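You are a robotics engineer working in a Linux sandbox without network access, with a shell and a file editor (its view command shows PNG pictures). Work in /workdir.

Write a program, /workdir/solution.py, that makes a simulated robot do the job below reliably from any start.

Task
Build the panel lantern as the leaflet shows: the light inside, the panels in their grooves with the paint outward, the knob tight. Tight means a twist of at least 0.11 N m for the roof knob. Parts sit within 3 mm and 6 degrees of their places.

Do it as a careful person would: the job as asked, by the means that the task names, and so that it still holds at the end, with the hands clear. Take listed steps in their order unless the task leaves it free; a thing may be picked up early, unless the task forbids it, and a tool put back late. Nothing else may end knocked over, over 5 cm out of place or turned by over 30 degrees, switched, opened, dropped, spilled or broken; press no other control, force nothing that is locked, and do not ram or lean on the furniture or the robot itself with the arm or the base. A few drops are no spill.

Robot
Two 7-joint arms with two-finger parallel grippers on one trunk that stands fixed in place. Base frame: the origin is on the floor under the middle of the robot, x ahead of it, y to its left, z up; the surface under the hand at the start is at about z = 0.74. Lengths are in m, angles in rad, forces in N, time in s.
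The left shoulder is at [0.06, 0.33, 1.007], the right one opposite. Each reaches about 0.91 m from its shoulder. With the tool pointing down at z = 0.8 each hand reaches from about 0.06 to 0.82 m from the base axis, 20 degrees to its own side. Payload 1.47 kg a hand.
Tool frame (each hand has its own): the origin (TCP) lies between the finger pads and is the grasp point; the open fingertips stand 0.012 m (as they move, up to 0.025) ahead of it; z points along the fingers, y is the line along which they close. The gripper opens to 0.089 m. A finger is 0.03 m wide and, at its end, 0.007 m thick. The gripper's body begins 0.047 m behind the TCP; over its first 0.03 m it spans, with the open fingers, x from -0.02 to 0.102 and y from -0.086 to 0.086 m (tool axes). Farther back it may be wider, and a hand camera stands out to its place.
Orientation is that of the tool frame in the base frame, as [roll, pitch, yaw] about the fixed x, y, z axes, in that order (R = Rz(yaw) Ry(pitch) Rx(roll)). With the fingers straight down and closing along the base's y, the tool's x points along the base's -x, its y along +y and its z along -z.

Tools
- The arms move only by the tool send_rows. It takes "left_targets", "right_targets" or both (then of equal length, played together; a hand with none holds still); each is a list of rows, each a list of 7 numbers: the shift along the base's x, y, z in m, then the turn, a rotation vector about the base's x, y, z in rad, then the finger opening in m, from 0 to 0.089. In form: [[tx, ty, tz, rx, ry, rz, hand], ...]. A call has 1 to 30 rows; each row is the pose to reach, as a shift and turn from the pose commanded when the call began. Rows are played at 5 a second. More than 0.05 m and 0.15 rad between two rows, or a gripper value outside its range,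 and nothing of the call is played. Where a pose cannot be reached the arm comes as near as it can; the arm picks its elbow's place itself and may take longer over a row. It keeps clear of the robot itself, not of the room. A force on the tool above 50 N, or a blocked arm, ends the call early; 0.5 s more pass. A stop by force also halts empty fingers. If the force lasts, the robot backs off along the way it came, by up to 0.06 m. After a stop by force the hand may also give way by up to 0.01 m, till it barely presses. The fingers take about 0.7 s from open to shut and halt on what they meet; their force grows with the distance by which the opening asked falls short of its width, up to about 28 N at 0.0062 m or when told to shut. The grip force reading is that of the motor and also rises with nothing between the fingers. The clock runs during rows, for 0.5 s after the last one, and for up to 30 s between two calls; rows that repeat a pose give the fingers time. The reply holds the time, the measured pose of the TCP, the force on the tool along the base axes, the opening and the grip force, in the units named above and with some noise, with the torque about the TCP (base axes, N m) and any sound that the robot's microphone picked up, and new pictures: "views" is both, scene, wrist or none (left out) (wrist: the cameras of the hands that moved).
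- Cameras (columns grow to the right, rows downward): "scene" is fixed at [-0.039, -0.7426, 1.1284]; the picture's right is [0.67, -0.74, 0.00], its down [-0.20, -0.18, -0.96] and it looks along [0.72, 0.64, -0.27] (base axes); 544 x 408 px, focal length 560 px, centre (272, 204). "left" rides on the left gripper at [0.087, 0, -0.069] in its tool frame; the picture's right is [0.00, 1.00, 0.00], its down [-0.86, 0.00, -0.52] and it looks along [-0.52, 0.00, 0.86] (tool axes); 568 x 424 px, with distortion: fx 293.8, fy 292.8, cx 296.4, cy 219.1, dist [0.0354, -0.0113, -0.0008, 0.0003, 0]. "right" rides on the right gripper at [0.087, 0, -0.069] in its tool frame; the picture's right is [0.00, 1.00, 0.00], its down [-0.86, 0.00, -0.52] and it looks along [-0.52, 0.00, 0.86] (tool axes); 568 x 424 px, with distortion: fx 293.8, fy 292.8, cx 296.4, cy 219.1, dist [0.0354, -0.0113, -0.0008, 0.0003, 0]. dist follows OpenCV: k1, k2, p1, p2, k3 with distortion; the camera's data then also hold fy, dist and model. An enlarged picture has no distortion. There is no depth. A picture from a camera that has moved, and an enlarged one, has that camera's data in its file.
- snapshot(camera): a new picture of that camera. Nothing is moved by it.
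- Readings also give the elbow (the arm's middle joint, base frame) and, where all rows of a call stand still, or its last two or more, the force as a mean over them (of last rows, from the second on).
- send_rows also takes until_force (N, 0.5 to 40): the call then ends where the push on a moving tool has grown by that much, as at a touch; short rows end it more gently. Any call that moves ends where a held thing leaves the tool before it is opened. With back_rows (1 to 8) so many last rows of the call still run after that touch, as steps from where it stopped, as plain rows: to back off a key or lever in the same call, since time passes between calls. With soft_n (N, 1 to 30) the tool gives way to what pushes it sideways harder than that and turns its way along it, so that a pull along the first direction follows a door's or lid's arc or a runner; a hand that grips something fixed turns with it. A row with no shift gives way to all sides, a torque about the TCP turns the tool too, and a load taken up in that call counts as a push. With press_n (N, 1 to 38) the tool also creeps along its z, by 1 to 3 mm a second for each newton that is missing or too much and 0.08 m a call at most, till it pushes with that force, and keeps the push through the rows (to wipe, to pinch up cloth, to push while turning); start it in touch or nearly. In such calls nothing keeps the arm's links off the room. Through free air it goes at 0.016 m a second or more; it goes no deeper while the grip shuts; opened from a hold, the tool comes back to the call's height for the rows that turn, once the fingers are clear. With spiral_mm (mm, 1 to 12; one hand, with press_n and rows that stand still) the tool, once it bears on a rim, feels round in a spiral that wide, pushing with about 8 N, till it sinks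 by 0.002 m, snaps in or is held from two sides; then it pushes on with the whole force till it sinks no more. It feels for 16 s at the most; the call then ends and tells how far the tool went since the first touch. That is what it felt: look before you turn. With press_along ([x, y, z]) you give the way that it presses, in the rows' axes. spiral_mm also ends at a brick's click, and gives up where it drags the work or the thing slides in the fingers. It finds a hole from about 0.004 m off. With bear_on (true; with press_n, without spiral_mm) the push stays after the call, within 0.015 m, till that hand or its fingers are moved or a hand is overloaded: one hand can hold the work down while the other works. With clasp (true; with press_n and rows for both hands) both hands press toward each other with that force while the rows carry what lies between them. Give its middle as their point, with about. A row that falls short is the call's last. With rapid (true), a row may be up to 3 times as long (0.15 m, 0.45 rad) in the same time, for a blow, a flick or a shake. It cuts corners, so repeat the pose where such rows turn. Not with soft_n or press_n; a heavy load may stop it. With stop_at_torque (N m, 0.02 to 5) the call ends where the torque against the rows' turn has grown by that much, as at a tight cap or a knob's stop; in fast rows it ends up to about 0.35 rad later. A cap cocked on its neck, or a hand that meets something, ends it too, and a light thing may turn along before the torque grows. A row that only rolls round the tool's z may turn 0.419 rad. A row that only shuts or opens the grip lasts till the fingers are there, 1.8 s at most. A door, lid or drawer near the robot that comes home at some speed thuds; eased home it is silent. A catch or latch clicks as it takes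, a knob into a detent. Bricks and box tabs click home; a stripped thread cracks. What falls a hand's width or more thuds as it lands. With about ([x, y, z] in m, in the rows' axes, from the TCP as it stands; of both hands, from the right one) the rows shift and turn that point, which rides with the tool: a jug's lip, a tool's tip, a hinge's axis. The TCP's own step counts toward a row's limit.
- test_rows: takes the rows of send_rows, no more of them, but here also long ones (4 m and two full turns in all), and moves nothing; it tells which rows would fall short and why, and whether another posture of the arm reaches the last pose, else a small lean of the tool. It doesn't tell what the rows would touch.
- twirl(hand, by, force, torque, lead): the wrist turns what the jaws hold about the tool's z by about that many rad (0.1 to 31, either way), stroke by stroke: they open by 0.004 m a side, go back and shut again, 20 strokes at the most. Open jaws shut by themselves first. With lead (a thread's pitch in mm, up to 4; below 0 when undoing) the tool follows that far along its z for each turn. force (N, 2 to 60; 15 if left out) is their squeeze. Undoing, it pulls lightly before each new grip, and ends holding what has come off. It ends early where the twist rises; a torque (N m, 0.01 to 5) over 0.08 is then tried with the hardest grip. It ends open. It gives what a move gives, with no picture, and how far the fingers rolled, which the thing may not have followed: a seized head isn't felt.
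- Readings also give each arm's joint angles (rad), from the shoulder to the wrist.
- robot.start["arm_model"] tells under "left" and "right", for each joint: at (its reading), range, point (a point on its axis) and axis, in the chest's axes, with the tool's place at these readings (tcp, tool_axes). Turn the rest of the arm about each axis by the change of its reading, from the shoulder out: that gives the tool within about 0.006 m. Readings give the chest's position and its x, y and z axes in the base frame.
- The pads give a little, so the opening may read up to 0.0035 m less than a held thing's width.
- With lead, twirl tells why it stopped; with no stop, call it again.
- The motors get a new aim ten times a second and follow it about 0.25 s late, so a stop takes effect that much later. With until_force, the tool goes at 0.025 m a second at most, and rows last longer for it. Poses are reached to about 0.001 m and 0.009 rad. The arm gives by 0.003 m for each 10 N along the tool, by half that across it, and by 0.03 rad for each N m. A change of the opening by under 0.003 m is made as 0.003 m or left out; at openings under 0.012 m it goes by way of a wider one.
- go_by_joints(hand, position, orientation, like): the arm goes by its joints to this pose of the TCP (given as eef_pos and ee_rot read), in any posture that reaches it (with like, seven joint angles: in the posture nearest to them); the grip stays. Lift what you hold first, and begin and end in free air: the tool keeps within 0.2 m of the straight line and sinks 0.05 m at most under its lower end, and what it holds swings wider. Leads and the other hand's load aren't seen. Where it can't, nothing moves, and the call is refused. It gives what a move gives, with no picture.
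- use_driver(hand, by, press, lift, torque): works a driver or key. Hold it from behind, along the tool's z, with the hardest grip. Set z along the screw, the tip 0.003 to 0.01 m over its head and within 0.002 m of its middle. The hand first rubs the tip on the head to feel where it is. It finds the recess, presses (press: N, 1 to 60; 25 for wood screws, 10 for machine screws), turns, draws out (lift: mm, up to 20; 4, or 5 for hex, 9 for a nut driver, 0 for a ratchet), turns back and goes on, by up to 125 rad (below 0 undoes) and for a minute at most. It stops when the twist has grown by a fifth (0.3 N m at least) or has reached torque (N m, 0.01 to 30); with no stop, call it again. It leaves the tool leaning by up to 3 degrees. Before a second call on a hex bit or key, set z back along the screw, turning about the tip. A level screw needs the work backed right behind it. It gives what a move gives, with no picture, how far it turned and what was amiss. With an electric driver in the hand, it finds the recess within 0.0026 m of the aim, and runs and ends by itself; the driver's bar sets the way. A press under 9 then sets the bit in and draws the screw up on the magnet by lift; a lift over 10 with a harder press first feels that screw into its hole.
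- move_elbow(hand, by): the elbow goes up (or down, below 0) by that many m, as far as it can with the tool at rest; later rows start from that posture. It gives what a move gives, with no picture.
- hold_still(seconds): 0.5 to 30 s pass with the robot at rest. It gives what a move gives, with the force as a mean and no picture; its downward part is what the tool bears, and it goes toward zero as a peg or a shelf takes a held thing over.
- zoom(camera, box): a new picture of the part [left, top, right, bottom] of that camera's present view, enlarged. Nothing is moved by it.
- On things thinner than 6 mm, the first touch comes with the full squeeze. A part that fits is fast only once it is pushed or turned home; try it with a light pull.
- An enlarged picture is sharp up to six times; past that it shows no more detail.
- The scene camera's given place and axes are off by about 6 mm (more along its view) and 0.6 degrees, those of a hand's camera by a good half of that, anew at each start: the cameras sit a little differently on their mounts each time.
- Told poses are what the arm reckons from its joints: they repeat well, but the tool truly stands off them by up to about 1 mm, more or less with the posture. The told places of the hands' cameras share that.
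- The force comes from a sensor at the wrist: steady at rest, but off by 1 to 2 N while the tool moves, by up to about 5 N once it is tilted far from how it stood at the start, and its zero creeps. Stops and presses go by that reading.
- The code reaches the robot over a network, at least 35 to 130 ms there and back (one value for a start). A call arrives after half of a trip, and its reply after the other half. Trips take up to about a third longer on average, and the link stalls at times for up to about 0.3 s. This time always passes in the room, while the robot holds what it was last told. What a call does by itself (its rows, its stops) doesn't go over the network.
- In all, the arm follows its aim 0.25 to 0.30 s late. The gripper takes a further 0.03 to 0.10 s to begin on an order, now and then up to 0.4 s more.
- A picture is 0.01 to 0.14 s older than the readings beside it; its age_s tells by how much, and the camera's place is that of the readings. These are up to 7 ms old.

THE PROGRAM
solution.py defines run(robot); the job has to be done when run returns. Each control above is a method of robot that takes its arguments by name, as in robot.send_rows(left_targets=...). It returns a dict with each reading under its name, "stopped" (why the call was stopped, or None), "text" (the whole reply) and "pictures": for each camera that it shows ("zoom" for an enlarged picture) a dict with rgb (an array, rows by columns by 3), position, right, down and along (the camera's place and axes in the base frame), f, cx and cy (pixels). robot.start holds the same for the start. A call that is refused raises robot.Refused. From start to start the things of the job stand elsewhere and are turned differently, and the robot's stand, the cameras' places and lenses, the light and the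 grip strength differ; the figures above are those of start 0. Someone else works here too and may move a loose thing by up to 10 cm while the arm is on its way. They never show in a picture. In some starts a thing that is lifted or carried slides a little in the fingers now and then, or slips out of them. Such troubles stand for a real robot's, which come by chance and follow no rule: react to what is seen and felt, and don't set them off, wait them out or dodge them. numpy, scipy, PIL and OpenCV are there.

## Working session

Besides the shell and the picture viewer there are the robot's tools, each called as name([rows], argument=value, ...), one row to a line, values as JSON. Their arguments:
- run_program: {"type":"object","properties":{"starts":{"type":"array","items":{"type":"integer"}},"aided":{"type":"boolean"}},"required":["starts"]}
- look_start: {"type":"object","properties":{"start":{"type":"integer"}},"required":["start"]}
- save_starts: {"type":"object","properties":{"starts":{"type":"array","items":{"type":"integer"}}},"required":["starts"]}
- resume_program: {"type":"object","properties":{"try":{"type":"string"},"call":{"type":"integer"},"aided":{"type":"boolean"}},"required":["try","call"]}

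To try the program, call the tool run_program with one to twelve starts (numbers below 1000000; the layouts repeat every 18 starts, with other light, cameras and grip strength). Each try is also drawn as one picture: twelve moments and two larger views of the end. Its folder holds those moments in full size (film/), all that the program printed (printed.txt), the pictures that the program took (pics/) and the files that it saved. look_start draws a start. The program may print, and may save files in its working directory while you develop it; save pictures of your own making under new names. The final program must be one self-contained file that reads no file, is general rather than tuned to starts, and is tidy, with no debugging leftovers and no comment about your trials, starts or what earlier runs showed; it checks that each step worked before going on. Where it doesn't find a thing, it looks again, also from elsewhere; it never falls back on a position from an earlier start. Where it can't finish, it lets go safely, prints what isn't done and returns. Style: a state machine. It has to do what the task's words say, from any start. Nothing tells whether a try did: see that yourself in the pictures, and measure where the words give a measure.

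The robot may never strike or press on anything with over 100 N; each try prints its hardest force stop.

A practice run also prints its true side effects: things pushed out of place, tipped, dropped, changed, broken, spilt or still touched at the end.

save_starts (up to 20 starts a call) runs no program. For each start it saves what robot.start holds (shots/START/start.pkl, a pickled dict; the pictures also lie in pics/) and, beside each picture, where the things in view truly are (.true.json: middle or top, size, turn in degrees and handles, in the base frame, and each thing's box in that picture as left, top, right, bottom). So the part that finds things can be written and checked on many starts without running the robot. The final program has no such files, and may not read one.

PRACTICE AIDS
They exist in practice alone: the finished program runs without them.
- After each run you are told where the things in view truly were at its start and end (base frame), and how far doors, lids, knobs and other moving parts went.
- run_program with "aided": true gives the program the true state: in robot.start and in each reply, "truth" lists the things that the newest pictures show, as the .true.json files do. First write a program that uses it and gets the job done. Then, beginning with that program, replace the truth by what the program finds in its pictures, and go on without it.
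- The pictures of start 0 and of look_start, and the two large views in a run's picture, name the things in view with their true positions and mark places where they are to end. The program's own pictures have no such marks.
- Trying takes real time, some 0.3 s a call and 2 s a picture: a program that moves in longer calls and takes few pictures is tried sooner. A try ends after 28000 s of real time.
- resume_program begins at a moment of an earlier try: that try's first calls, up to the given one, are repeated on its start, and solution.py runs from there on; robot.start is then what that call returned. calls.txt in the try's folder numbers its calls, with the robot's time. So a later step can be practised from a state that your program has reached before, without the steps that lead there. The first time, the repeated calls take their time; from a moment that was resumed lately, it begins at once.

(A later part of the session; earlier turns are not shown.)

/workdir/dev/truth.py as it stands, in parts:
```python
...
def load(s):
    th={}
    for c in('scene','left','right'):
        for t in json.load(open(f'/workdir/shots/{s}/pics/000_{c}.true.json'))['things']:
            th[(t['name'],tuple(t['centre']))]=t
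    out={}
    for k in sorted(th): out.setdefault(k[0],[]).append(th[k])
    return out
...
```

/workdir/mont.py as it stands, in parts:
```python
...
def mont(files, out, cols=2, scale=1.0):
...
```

```bash
cd /workdir && cat src/40_arm.py && cat dev/fit0.py && cat dev/e6.py && cat dev/truth.py
```

```text
# ---------------------------------------------------------------- arms

class Link:
    """The robot and its newest readings."""

    def __init__(self, robot):
        self.robot = robot
        self.readings = robot.start

    def call(self, name, **arguments):
        try:
            reply = getattr(self.robot, name)(**arguments)
        except self.robot.Refused as refusal:
            raise Trouble(f'{name} was refused: {refusal}') from None
        if 'left_eef_pos' in reply:
            self.readings = reply
        return reply


class Arm:
    OPEN = 0.089
    SPAN = 0.646            # shoulder to wrist, all but stretched
    TOOL = 0.2467           # wrist to TCP, along the tool
    CRANK = 0.076           # wrist to TCP, across the tool
    MOST_TWIST = 2.45       # of the last joint

    def __init__(self, link, side):
        self.link, self.side = link, side
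        self.sign = 1 if side == 'left' else -1
        start = link.robot.start
        self.shoulder = np.add(start['chest position'], start['arm_model'][side]['point'][0])
        self.mount = np.eye(4)          # the camera's true pose in its told frame
        self.calibrated = False
        self.opening = self.OPEN
        self.aim = self.tool            # the commanded pose
        self.held = None                # the part in the fingers
        self.grasp = None               # its pose in the tool frame

    def reading(self, name):
        return np.array(self.link.readings[f'{self.side}_{name}'])

    @property
    def tool(self):
        m = pose(self.reading('eef_pos'))
        m[:3, :3] = Rotation.from_euler('xyz', self.reading('ee_rot')).as_matrix()
        return m

    @property
    def gap(self):
        return float(self.reading('finger_gap'))

    def bearing(self, place):
        return np.arctan2(place[1] - self.shoulder[1], place[0] - self.shoulder[0])

    def posture(self, m):
        """The reach left over at a tool pose, and the last joint's twist there (elbow on top)."""
        line = m[:3, 3] - self.TOOL * m[:3, 2] - self.shoulder
        x, y, z = line @ m[:3, :3]
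        return self.SPAN - np.hypot(z, np.hypot(x, y) - self.CRANK), np.arctan2(y, x)

    def reaches(self, m, spare=0.0):
        left, twist = self.posture(m)
        return left >= spare and abs(twist) <= self.MOST_TWIST

    def drawn_in(self, m, spare=0.008):
        """The pose, moved level toward the shoulder as far as the reach needs."""
        way = (self.shoulder - m[:3, 3]) * (1, 1, 0)
        for step in np.arange(0, 0.3, 0.004):
            nearer = shifted(m, step * way / length(way))
            if self.posture(nearer)[0] >= spare:
                return nearer
        raise Trouble('a pose is out of reach')

    def line(self, a, b, step, turn_step=0.13):
        """Poses from a to b, turning the way round that the last joint allows."""
        first, last = tool_angles(a), tool_angles(b)
        for angles, m in ((first, a), (last, b)):
            bearing = self.bearing(m[:3, 3])
            angles[0] = bearing + wrap(angles[0] - bearing)
        way = b[:3, 3] - a[:3, 3]
        count = int(max(1, np.ceil(length(way) / step - 0.01), np.ceil(length(last - first) / turn_step)))
        return [tool_pose(a[:3, 3] + way * k / count, *(first + (last - first) * k / count))
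                for k in range(1, count + 1)]

    def play(self, path, opening=None, **options):
        """Goes through the poses; returns why it stopped early, or None."""
        if opening is not None:
            self.opening = float(np.clip(opening, 0, self.OPEN))
        while path:
            rows = []
            for m in path[:30]:
                turn = turn_between(self.aim, m)
                if rows and length(turn) > 2.8:
                    break
                rows.append([float(v) for v in (*(m[:3, 3] - self.aim[:3, 3]), *turn, self.opening)])
            reply = self.link.call('send_rows', **{f'{self.side}_targets': rows}, **options)
            self.follow(path[len(rows) - 1])
            if reply['stopped']:
                return reply['stopped']
            path = path[len(rows):]
        return None

    def follow(self, asked):
        """Keeps track of the commanded pose: the readings scatter about it."""
        tool = self.tool
        off, turn = tool[:3, 3] - asked[:3, 3], turn_between(asked, tool)
        self.aim = pose(turn=turn * (1 if length(turn) > 0.003 else 0.3)) @ asked
        self.aim[:3, 3] = asked[:3, 3] + off * np.where(np.abs(off) > 1.2 * MM, 1, 0.2)

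    def move(self, *goals, step=0.035, opening=None):
        """Goes through free air by way of the goals and comes to rest."""
        path = []
        for a, b in zip((self.aim,) + goals, goals):
            path += self.line(a, b, step)
        stopped = self.play(path + path[-1:], opening)
        if stopped or length(self.tool[:3, 3] - goals[-1][:3, 3]) > 4 * MM:
            raise Trouble(f'the {self.side} hand did not arrive: {stopped}')

    def feel(self, goal, force, step=2 * MM):
        """Goes slowly to the goal; tells whether a touch stopped it."""
        return self.play(self.line(self.aim, goal, step), until_force=force) is not None

    def set_fingers(self, opening):
        self.play([self.aim], opening)

    def unwind(self, goal):
        """Goes to the goal by the joints, into the posture with the elbow on top."""
        bearing = self.bearing(goal[:3, 3])
        like = [-self.sign * bearing, 0.1, 0, 1.8, 0, 1.3, self.sign * wrap(tool_angles(goal)[0] - bearing)]
        self.link.call('go_by_joints', hand=self.side, position=goal[:3, 3].tolist(), like=[float(v) for v in like],
                       orientation=Rotation.from_matrix(goal[:3, :3]).as_euler('xyz').tolist())
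        self.aim = self.tool

import numpy as np, cv2, pickle
from scipy.spatial.transform import Rotation as Rot
from scipy.optimize import least_squares
from scipy.ndimage import gaussian_filter1d
def T(p=(0,0,0),w=(0,0,0)):
    M=np.eye(4); M[:3,:3]=Rot.from_rotvec(w).as_matrix(); M[:3,3]=p; return M
def ap(M,P): return np.asarray(P)@M[:3,:3].T+M[:3,3]
class Shot:
    def __init__(s,p):
        s.rgb=p['rgb']; s.f=p['f']; s.c=np.array([p['cx'],p['cy']])-.5
        if 'dist' in p:
            K=np.array([[p['f'],0,s.c[0]],[0,p['fy'],s.c[1]],[0,0,1]]); K2=K.copy(); K2[1,1]=s.f
            s.rgb=cv2.undistort(s.rgb,K,np.array(p['dist']),None,K2)
        s.told=np.eye(4); s.told[:3,:3]=Rot.from_matrix(np.array([p['right'],p['down'],p['along']]).T).as_matrix(); s.told[:3,3]=p['position']
        s.img=s.rgb.astype(np.float32)
    def proj(s,P,mount,k=1):
        v=ap(np.linalg.inv(s.told@mount),P); return v[...,:2]/v[...,2:]*s.f*k+s.c
def poly(pts,n=12,trim=0.12,closed=True):
    pts=np.array(pts,float); out=[]
    for a,b in zip(pts,np.roll(pts,-1,0)) if closed else zip(pts[:-1],pts[1:]):
        t=np.linspace(trim,1-trim,n)[:,None]; P=a+(b-a)*t; out.append(np.stack([P,P+(b-a)*1e-3],1))
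    return np.concatenate(out)
def square(c,h,n=12,trim=0.12): return poly([np.array(c)+[a*h,b*h,0] for a,b in((1,1),(-1,1),(-1,-1),(1,-1))],n,trim)
def circle(c,r,n=32):
    a=np.arange(n)*2*np.pi/n; f=lambda a:np.array(c)+r*np.stack([np.cos(a),np.sin(a),0*a],1); return np.stack([f(a),f(a+1e-3)],1)
def search(s,uv,w):
    u=uv[:,0]; t=uv[:,1]-u; t/=np.linalg.norm(t,axis=1,keepdims=True); n=t[:,::-1]*[1,-1]
    o=np.arange(-w-3,w+3.01,.5); prof=0
    for k in(-2,-1,0,1,2):
        m=(u[:,None]+o[None,:,None]*n[:,None]+k*t[:,None]).astype(np.float32); prof=prof+cv2.remap(s.img,m[...,0],m[...,1],cv2.INTER_CUBIC)/5
    g=np.linalg.norm(gaussian_filter1d(prof,2,axis=1,order=1),axis=2)*2
    i=np.argmax((g*np.exp(-.5*(o/w)**2))[:,6:-6],1)+6; r=np.arange(len(u))
    for _ in range(2): i=np.clip(i+np.argmax(np.stack([g[r,i-1],g[r,i],g[r,i+1]]),0)-1,2,len(o)-3)
    a,b,c=g[r,i-1],g[r,i],g[r,i+1]; d=o[i]+.25*(a-c)/np.minimum(a-2*b+c,-1e-6)
    H,W=s.img.shape[:2]; ok=(b>2)&(b>=a)&(b>=c)&(u[:,0]>w+4)&(u[:,0]<W-w-5)&(u[:,1]>w+4)&(u[:,1]<H-w-5)
    return u+np.clip(d,-w-1,w+1)[:,None]*n,n,ok
def fit(shots,model,x0,widths,prior=None):
    x=np.array(x0,float)
    for w in widths:
        ms=[search(s,uv,max(2,w*s.f/0.2)) for s,uv in zip(shots,model(x))]
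        def res(x):
            r=[(((uv[:,0]-m[0])*m[1]).sum(1)/s.f*200)[m[2]] for s,uv,m in zip(shots,model(x),ms)]
            return np.concatenate(r+([prior(x)] if prior else []))
        r=least_squares(res,x,loss='cauchy',f_scale=max(.08,w*150),x_scale=1e-3); x=r.x
    return x,r.fun
def draw(s,uv,k=2):
    im=cv2.resize(s.rgb[...,::-1],None,fx=k,fy=k,interpolation=cv2.INTER_CUBIC)
    for p in uv[:,0]: cv2.circle(im,tuple(np.round(((p+.5)*k-.5)*16).astype(int).tolist()),20,(0,0,255),-1,cv2.LINE_AA,4)
    return im
import pickle
def run(robot):
    link=Link(robot); out=[]
    arms=[Arm(link,'left'),Arm(link,'right')]
    for a,y in zip(arms,(0.13,-0.25)):
        a.unwind(tool_pose((0.50,y,1.09),0,30*DEG))
    for a in arms:
        r=link.call('snapshot',camera=a.side); out.append((a.side,r['pictures'][a.side],a.tool,r.get('truth'))); print(a.side,a.reading('joint angles'),a.posture(a.tool),link.readings['time_s'])
    pickle.dump(out,open('log.pkl','wb'))
import json,pickle,numpy as np
def load(s):
    th={}
    for c in('scene','left','right'):
        for t in json.load(open(f'/workdir/shots/{s}/pics/000_{c}.true.json'))['things']:
            th[(t['name'],tuple(t['centre']))]=t
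    out={}
    for k in sorted(th): out.setdefault(k[0],[]).append(th[k])
    return out
def start(s): return pickle.load(open(f'/workdir/shots/{s}/start.pkl','rb'))
```

View /workdir/start0/pics/000_scene.png

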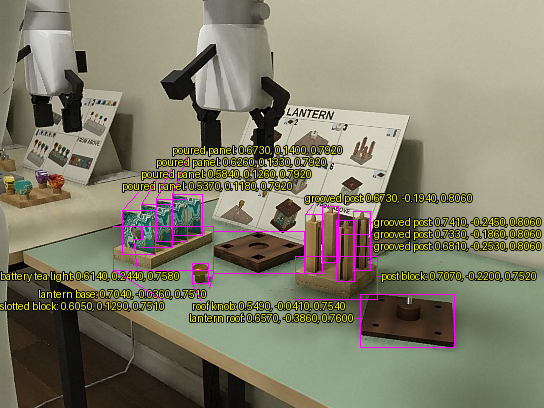

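```bash
cd /workdir && ls pics runs runs/008_start0 runs/008_start0/pics && cat dev/xlib.py && cat dev/e3.py && python3 -c "
import sys; sys.path.insert(0,'dev')
import truth,json
t=truth.load(0)
for k,v in t.items():
    for x in v: print(json.dumps(x))
"; cat mont.py
```

```text
pics:
a.png
b.png

runs:
002_start0
003_start3
004_start3
005_start3
006_start3
007_start3
008_start0
008_start12
008_start13
008_start14
008_start16
008_start4
008_start8
008_start9

runs/008_start0:
calls.txt
film
film.png
log.pkl
pics
printed.txt
solution.py

runs/008_start0/pics:
000_left.json
000_left.png
000_right.json
000_right.png
000_scene.json
000_scene.png
004_left.json
004_left.png
005_right.json
005_right.png
import numpy as np, pickle, cv2
from scipy.spatial.transform import Rotation as Rot
DOWN=np.diag([-1.,1.,-1.])
def rz(a): return Rot.from_euler('z',a).as_matrix()
def ry(a): return Rot.from_euler('y',a).as_matrix()
def rx(a): return Rot.from_euler('x',a).as_matrix()
def ori(yaw,lean=0): return rz(np.radians(yaw))@ry(-np.radians(lean))@DOWN
class X:
    def __init__(s,robot):
        s.r=robot; s.last=robot.start; s.g={h:min(0.089,robot.start[h+'_finger_gap']) for h in('left','right')}; s.log=[]
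    def pose(s,h):
        return np.array(s.last[h+'_eef_pos']),Rot.from_euler('xyz',s.last[h+'_ee_rot']).as_matrix()
    def rows(s,h,p=None,R=None,g=None,step=0.03,astep=0.12,turn=None):
        p0,R0=s.pose(h)
        d=np.zeros(3) if p is None else np.array(p)-p0
        w=np.zeros(3) if R is None else Rot.from_matrix(R@R0.T).as_rotvec()
        if turn is not None: w=np.array([0,0,np.radians(turn)])
        n=int(max(1,np.ceil(np.linalg.norm(d)/step),np.ceil(np.linalg.norm(w)/astep)))
        g=s.g[h] if g is None else g
        return [[*(d*k/n),*(w*k/n),g] for k in range(1,n+1)]
    def send(s,h,rows,**kw):
        r=s.r.send_rows(**{h+'_targets':[[float(v) for v in x] for x in rows]},**kw); s.last=r; s.g[h]=rows[-1][6]
        if r['stopped']: print('STOPPED',r['stopped'])
        return r
    def go(s,h,p=None,R=None,g=None,step=0.03,astep=0.12,turn=None,**kw):
        rows=s.rows(h,p,R,g,step,astep,turn)
        while len(rows)>30:
            s.send(h,rows[:30],**kw); b=np.array(rows[29]); b[6]=0
            rows=[list(np.array(x)-b) for x in rows[30:]]
        return s.send(h,rows,**kw)
    def by(s,h,d,**kw): return s.go(h,s.pose(h)[0]+d,**kw)
    def grip(s,h,g): return s.send(h,[[0,0,0,0,0,0,g]])
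    def show(s,h,tag=''):
        r=s.last; print(tag,h,r['time_s'],r[h+'_eef_pos'],r[h+'_ee_rot'],'F',r[h+'_contact_force'],'T',r[h+'_ft_torque'],'gap',r[h+'_finger_gap'],r[h+'_grasp_force'],'q',r[h+'_joint angles'])
    def keep(s,r,tag):
        s.log.append(dict(tag=tag,pic=list(r['pictures'].values())[0],state={k:v for k,v in s.last.items() if k not in('pictures',)},truth=r.get('truth')))
        return r
    def snap(s,c,tag=''): return s.keep(s.r.snapshot(camera=c),tag)
    def zoom(s,c,box,tag=''): return s.keep(s.r.zoom(camera=c,box=[int(b) for b in box]),tag)
    def zoom_at(s,h,P,size,tag=''):
        p,R=s.pose(h); c=p+R@[0.087,0,-0.069]; A=np.array([[0,1,0],[-0.8558,0,-0.5173],[-0.5173,0,0.8558]])@R.T
        v=A@(np.array(P)-c); u=v[0]/v[2]*293.8+296.4; w=v[1]/v[2]*292.8+219.1; hw=size/v[2]*293.8/2
        box=[max(0,u-hw*4/3),max(0,w-hw),min(568,u+hw*4/3),min(424,w+hw)]
        return s.zoom(h,box,tag)
    def dump(s): pickle.dump(s.log,open('log.pkl','wb'))
def things(r,name): return [t for t in r['truth'] if t['name']==name]
def run(robot):
    x=X(robot); st=robot.start
    base=np.array(things(st,'lantern base')[0]['centre'])
    h='right'
    x.go('left',[0.35,0.4,1.0])
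    R=ori(180,0)
    r=robot.go_by_joints(hand=h,position=[0.5,-0.15,1.0],orientation=list(Rot.from_matrix(R).as_euler('xyz')),like=[0.4,0.2,0,1.7,0,1.2,0.4]); x.last=r
    x.go(h,[base[0],base[1],0.85],R)
    p0=x.pose(h)[0]; c=np.zeros(3)
    box=[250,180,346,252]
    for d in [[.0002,0,0]]*12+[[-.0002,0,0]]*12+[[0,.0002,0]]*10+[[0,0,-.0003]]*8:
        c+=d
        r=x.send(h,[[*d,0,0,0,0.089]]); z=x.zoom(h,[330,100,458,196],'s')['pictures']['zoom']
        print(np.round(c*1000,1),np.round((x.pose(h)[0]-p0)*1000,2),r[h+'_ee_rot'],np.round(np.degrees(r[h+'_joint angles']),1),z['position'],z['along'])
    x.dump()
{"name": "battery tea light", "centre": [0.614, 0.244, 0.758], "size": [0.038, 0.038, 0.037], "yaw": 39.0, "tilt": 0, "foot_top_z": [0.74, 0.777]}
{"name": "grooved post", "centre": [0.673, -0.194, 0.806], "size": [0.02, 0.02, 0.116], "yaw": -82.0, "tilt": 0, "foot_top_z": [0.748, 0.864], "box": [310, 274, 330, 343]}
{"name": "grooved post", "centre": [0.681, -0.253, 0.806], "size": [0.02, 0.02, 0.116], "yaw": 98.0, "tilt": 0, "foot_top_z": [0.748, 0.864], "box": [262, 278, 284, 347]}
{"name": "grooved post", "centre": [0.733, -0.186, 0.806], "size": [0.02, 0.02, 0.116], "yaw": 8.0, "tilt": 0, "foot_top_z": [0.748, 0.864], "box": [316, 337, 334, 373]}
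{"name": "grooved post", "centre": [0.741, -0.245, 0.806], "size": [0.02, 0.02, 0.116], "yaw": -172.0, "tilt": 0, "foot_top_z": [0.748, 0.864], "box": [271, 307, 290, 376]}
{"name": "lantern base", "centre": [0.704, -0.036, 0.751], "size": [0.128, 0.128, 0.022], "yaw": 178.0, "tilt": 0, "foot_top_z": [0.74, 0.762], "box": [369, 253, 479, 325]}
{"name": "lantern roof", "centre": [0.657, -0.386, 0.76], "size": [0.128, 0.128, 0.04], "yaw": 26.0, "tilt": 0, "foot_top_z": [0.74, 0.78], "box": [121, 212, 246, 304]}
{"name": "post block", "centre": [0.707, -0.22, 0.752], "size": [0.104, 0.104, 0.024], "yaw": -82.0, "tilt": 0, "foot_top_z": [0.74, 0.764], "box": [258, 257, 336, 322]}
{"name": "poured panel", "centre": [0.537, 0.118, 0.792], "size": [0.075, 0.004, 0.088], "yaw": -81.0, "tilt": 1, "foot_top_z": [0.748, 0.836], "box": [549, 194, 597, 230]}
{"name": "poured panel", "centre": [0.584, 0.126, 0.792], "size": [0.075, 0.004, 0.088], "yaw": -81.0, "tilt": 1, "foot_top_z": [0.748, 0.836], "box": [539, 225, 597, 274]}
{"name": "poured panel", "centre": [0.626, 0.133, 0.792], "size": [0.075, 0.004, 0.088], "yaw": -81.0, "tilt": 1, "foot_top_z": [0.748, 0.836], "box": [530, 254, 597, 300]}
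{"name": "poured panel", "centre": [0.673, 0.14, 0.792], "size": [0.075, 0.004, 0.088], "yaw": -81.0, "tilt": 1, "foot_top_z": [0.748, 0.836], "box": [523, 276, 597, 328]}
{"name": "roof knob", "centre": [0.549, -0.041, 0.754], "size": [0.028, 0.028, 0.029], "yaw": -74.0, "tilt": 0, "foot_top_z": [0.74, 0.769], "box": [431, 191, 459, 217]}
{"name": "slotted block", "centre": [0.605, 0.129, 0.751], "size": [0.1, 0.18, 0.022], "yaw": -81.0, "tilt": 0, "foot_top_z": [0.74, 0.762], "box": [503, 170, 597, 295]}
import sys, cv2, numpy as np
def mont(files, out, cols=2, scale=1.0):
    ims=[cv2.imread(f) if isinstance(f,str) else f for f in files]
    ims=[cv2.resize(i,None,fx=scale,fy=scale,interpolation=cv2.INTER_CUBIC if scale>1 else cv2.INTER_AREA) if scale!=1 else i for i in ims]
    h=max(i.shape[0] for i in ims); w=max(i.shape[1] for i in ims)
    rows=(len(ims)+cols-1)//cols
    M=np.zeros((rows*h,cols*w,3),np.uint8)
    for k,i in enumerate(ims):
        M[k//cols*h:k//cols*h+i.shape[0],k%cols*w:k%cols*w+i.shape[1]]=i
    cv2.imwrite(out,M)
if __name__=='__main__':
    mont(sys.argv[4:],sys.argv[1],int(sys.argv[2]),float(sys.argv[3]))
```

```bash
cd /workdir && python3 mont.py pics/a.png 2 1.4 runs/008_start0/pics/004_left.png runs/008_start0/pics/005_right.png runs/008_start12/pics/004_left.png runs/008_start12/pics/005_right.png; python3 -c "
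import pickle
for r in ('003_start3','004_start3','007_start3'):
    L=pickle.load(open('runs/%s/log.pkl'%r,'rb'))
    print(r,[(i,e['tag'],e['pic']['rgb'].shape[:2],round(e['pic']['f'])) for i,e in enumerate(L)])
"; cat runs/008_start0/calls.txt
```

```text
003_start3 [(0, 'roof', (424, 568), 294), (1, 'roof', (421, 568), 470), (2, 'roof', (421, 568), 1274), (3, 'posts', (424, 568), 294), (4, 'posts', (421, 568), 604), (5, 'post', (421, 568), 1511), (6, 'post', (421, 568), 1493), (7, 'post', (421, 568), 1693), (8, 'post', (421, 568), 1693), (9, 'base', (424, 568), 294), (10, 'base', (421, 568), 447), (11, 'base', (421, 568), 1061), (12, 'panels', (424, 568), 294), (13, 'panel', (421, 568), 493), (14, 'panel', (421, 568), 1684), (15, 'light', (421, 568), 2217)]
004_start3 [(0, 'base', (421, 568), 514), (1, 'base', (421, 568), 516), (2, 'base', (421, 568), 518), (3, 'base', (421, 568), 516), (4, 'base', (421, 568), 538), (5, 'base', (421, 568), 400), (6, 'base', (424, 568), 294), (7, 'base', (421, 568), 907), (8, 'base', (421, 568), 1156), (9, 'base', (421, 568), 907), (10, 'base', (421, 568), 1156), (11, 'fingers0.06', (424, 568), 294), (12, 'fingers0.04', (424, 568), 294), (13, 'fingers0.02', (424, 568), 294), (14, 'fingers0.004', (424, 568), 294), (15, 'fingers0', (424, 568), 294), (16, 'roof', (421, 568), 556), (17, 'boss', (421, 568), 1697), (18, 'roof', (421, 568), 556), (19, 'boss', (421, 568), 1697), (20, 'roof', (421, 568), 581), (21, 'boss', (421, 568), 1769)]
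007_start3 [(0, 'knob', (408, 544), 5646), (1, 'light', (408, 544), 8968), (2, 'grip0.089', (408, 544), 1622), (3, 'grip0.045', (408, 544), 1622), (4, 'grip0.012', (408, 544), 1622), (5, 'side', (408, 544), 1230)]
1 4.7 s go_by_joints
2 8.6 s go_by_joints
3 8.7 s snapshot
4 8.8 s snapshot
```

View /workdir/pics/a.png

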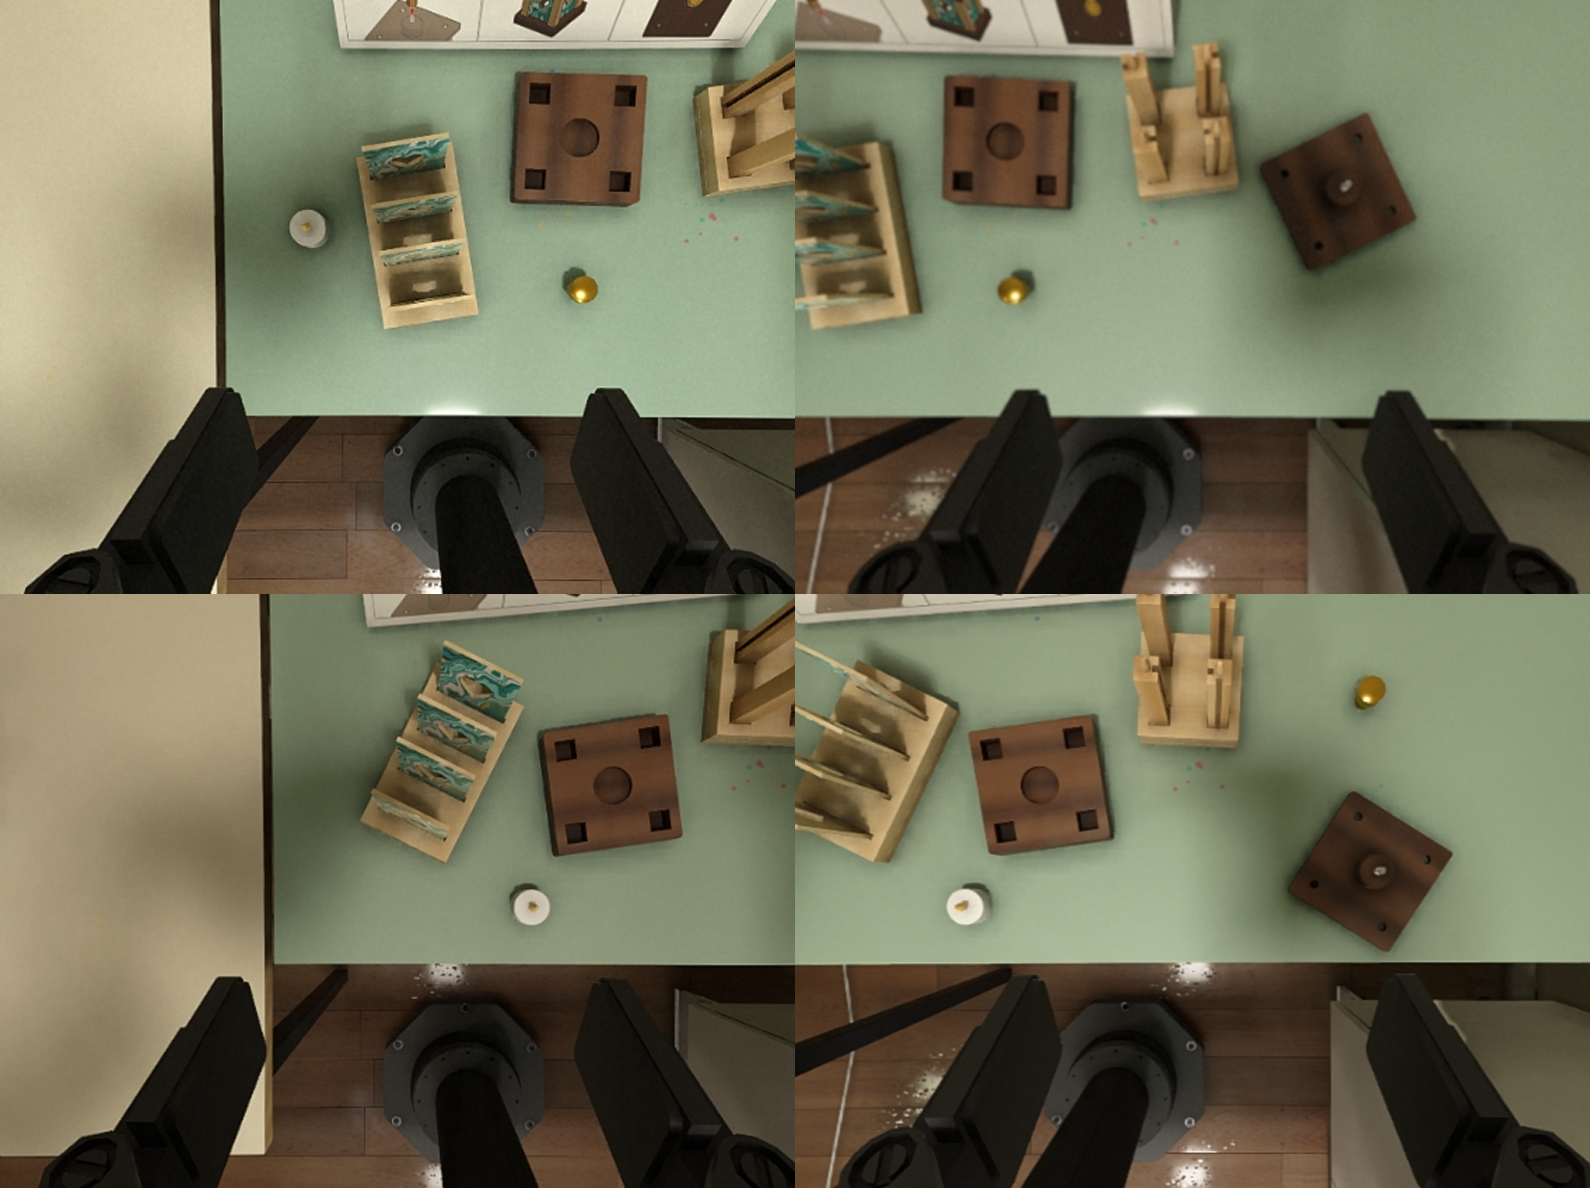

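```bash
cd /workdir && python3 -c "
import pickle
from mont import mont
L=pickle.load(open('runs/003_start3/log.pkl','rb'))
M=pickle.load(open('runs/007_start3/log.pkl','rb'))
ims=[L[i]['pic']['rgb'][...,::-1] for i in (2,4,5,11,13,14,15)]+[M[i]['pic']['rgb'][...,::-1] for i in (0,1)]
mont(ims,'pics/a.png',3,0.95)
"
```

```text
(no output)
```

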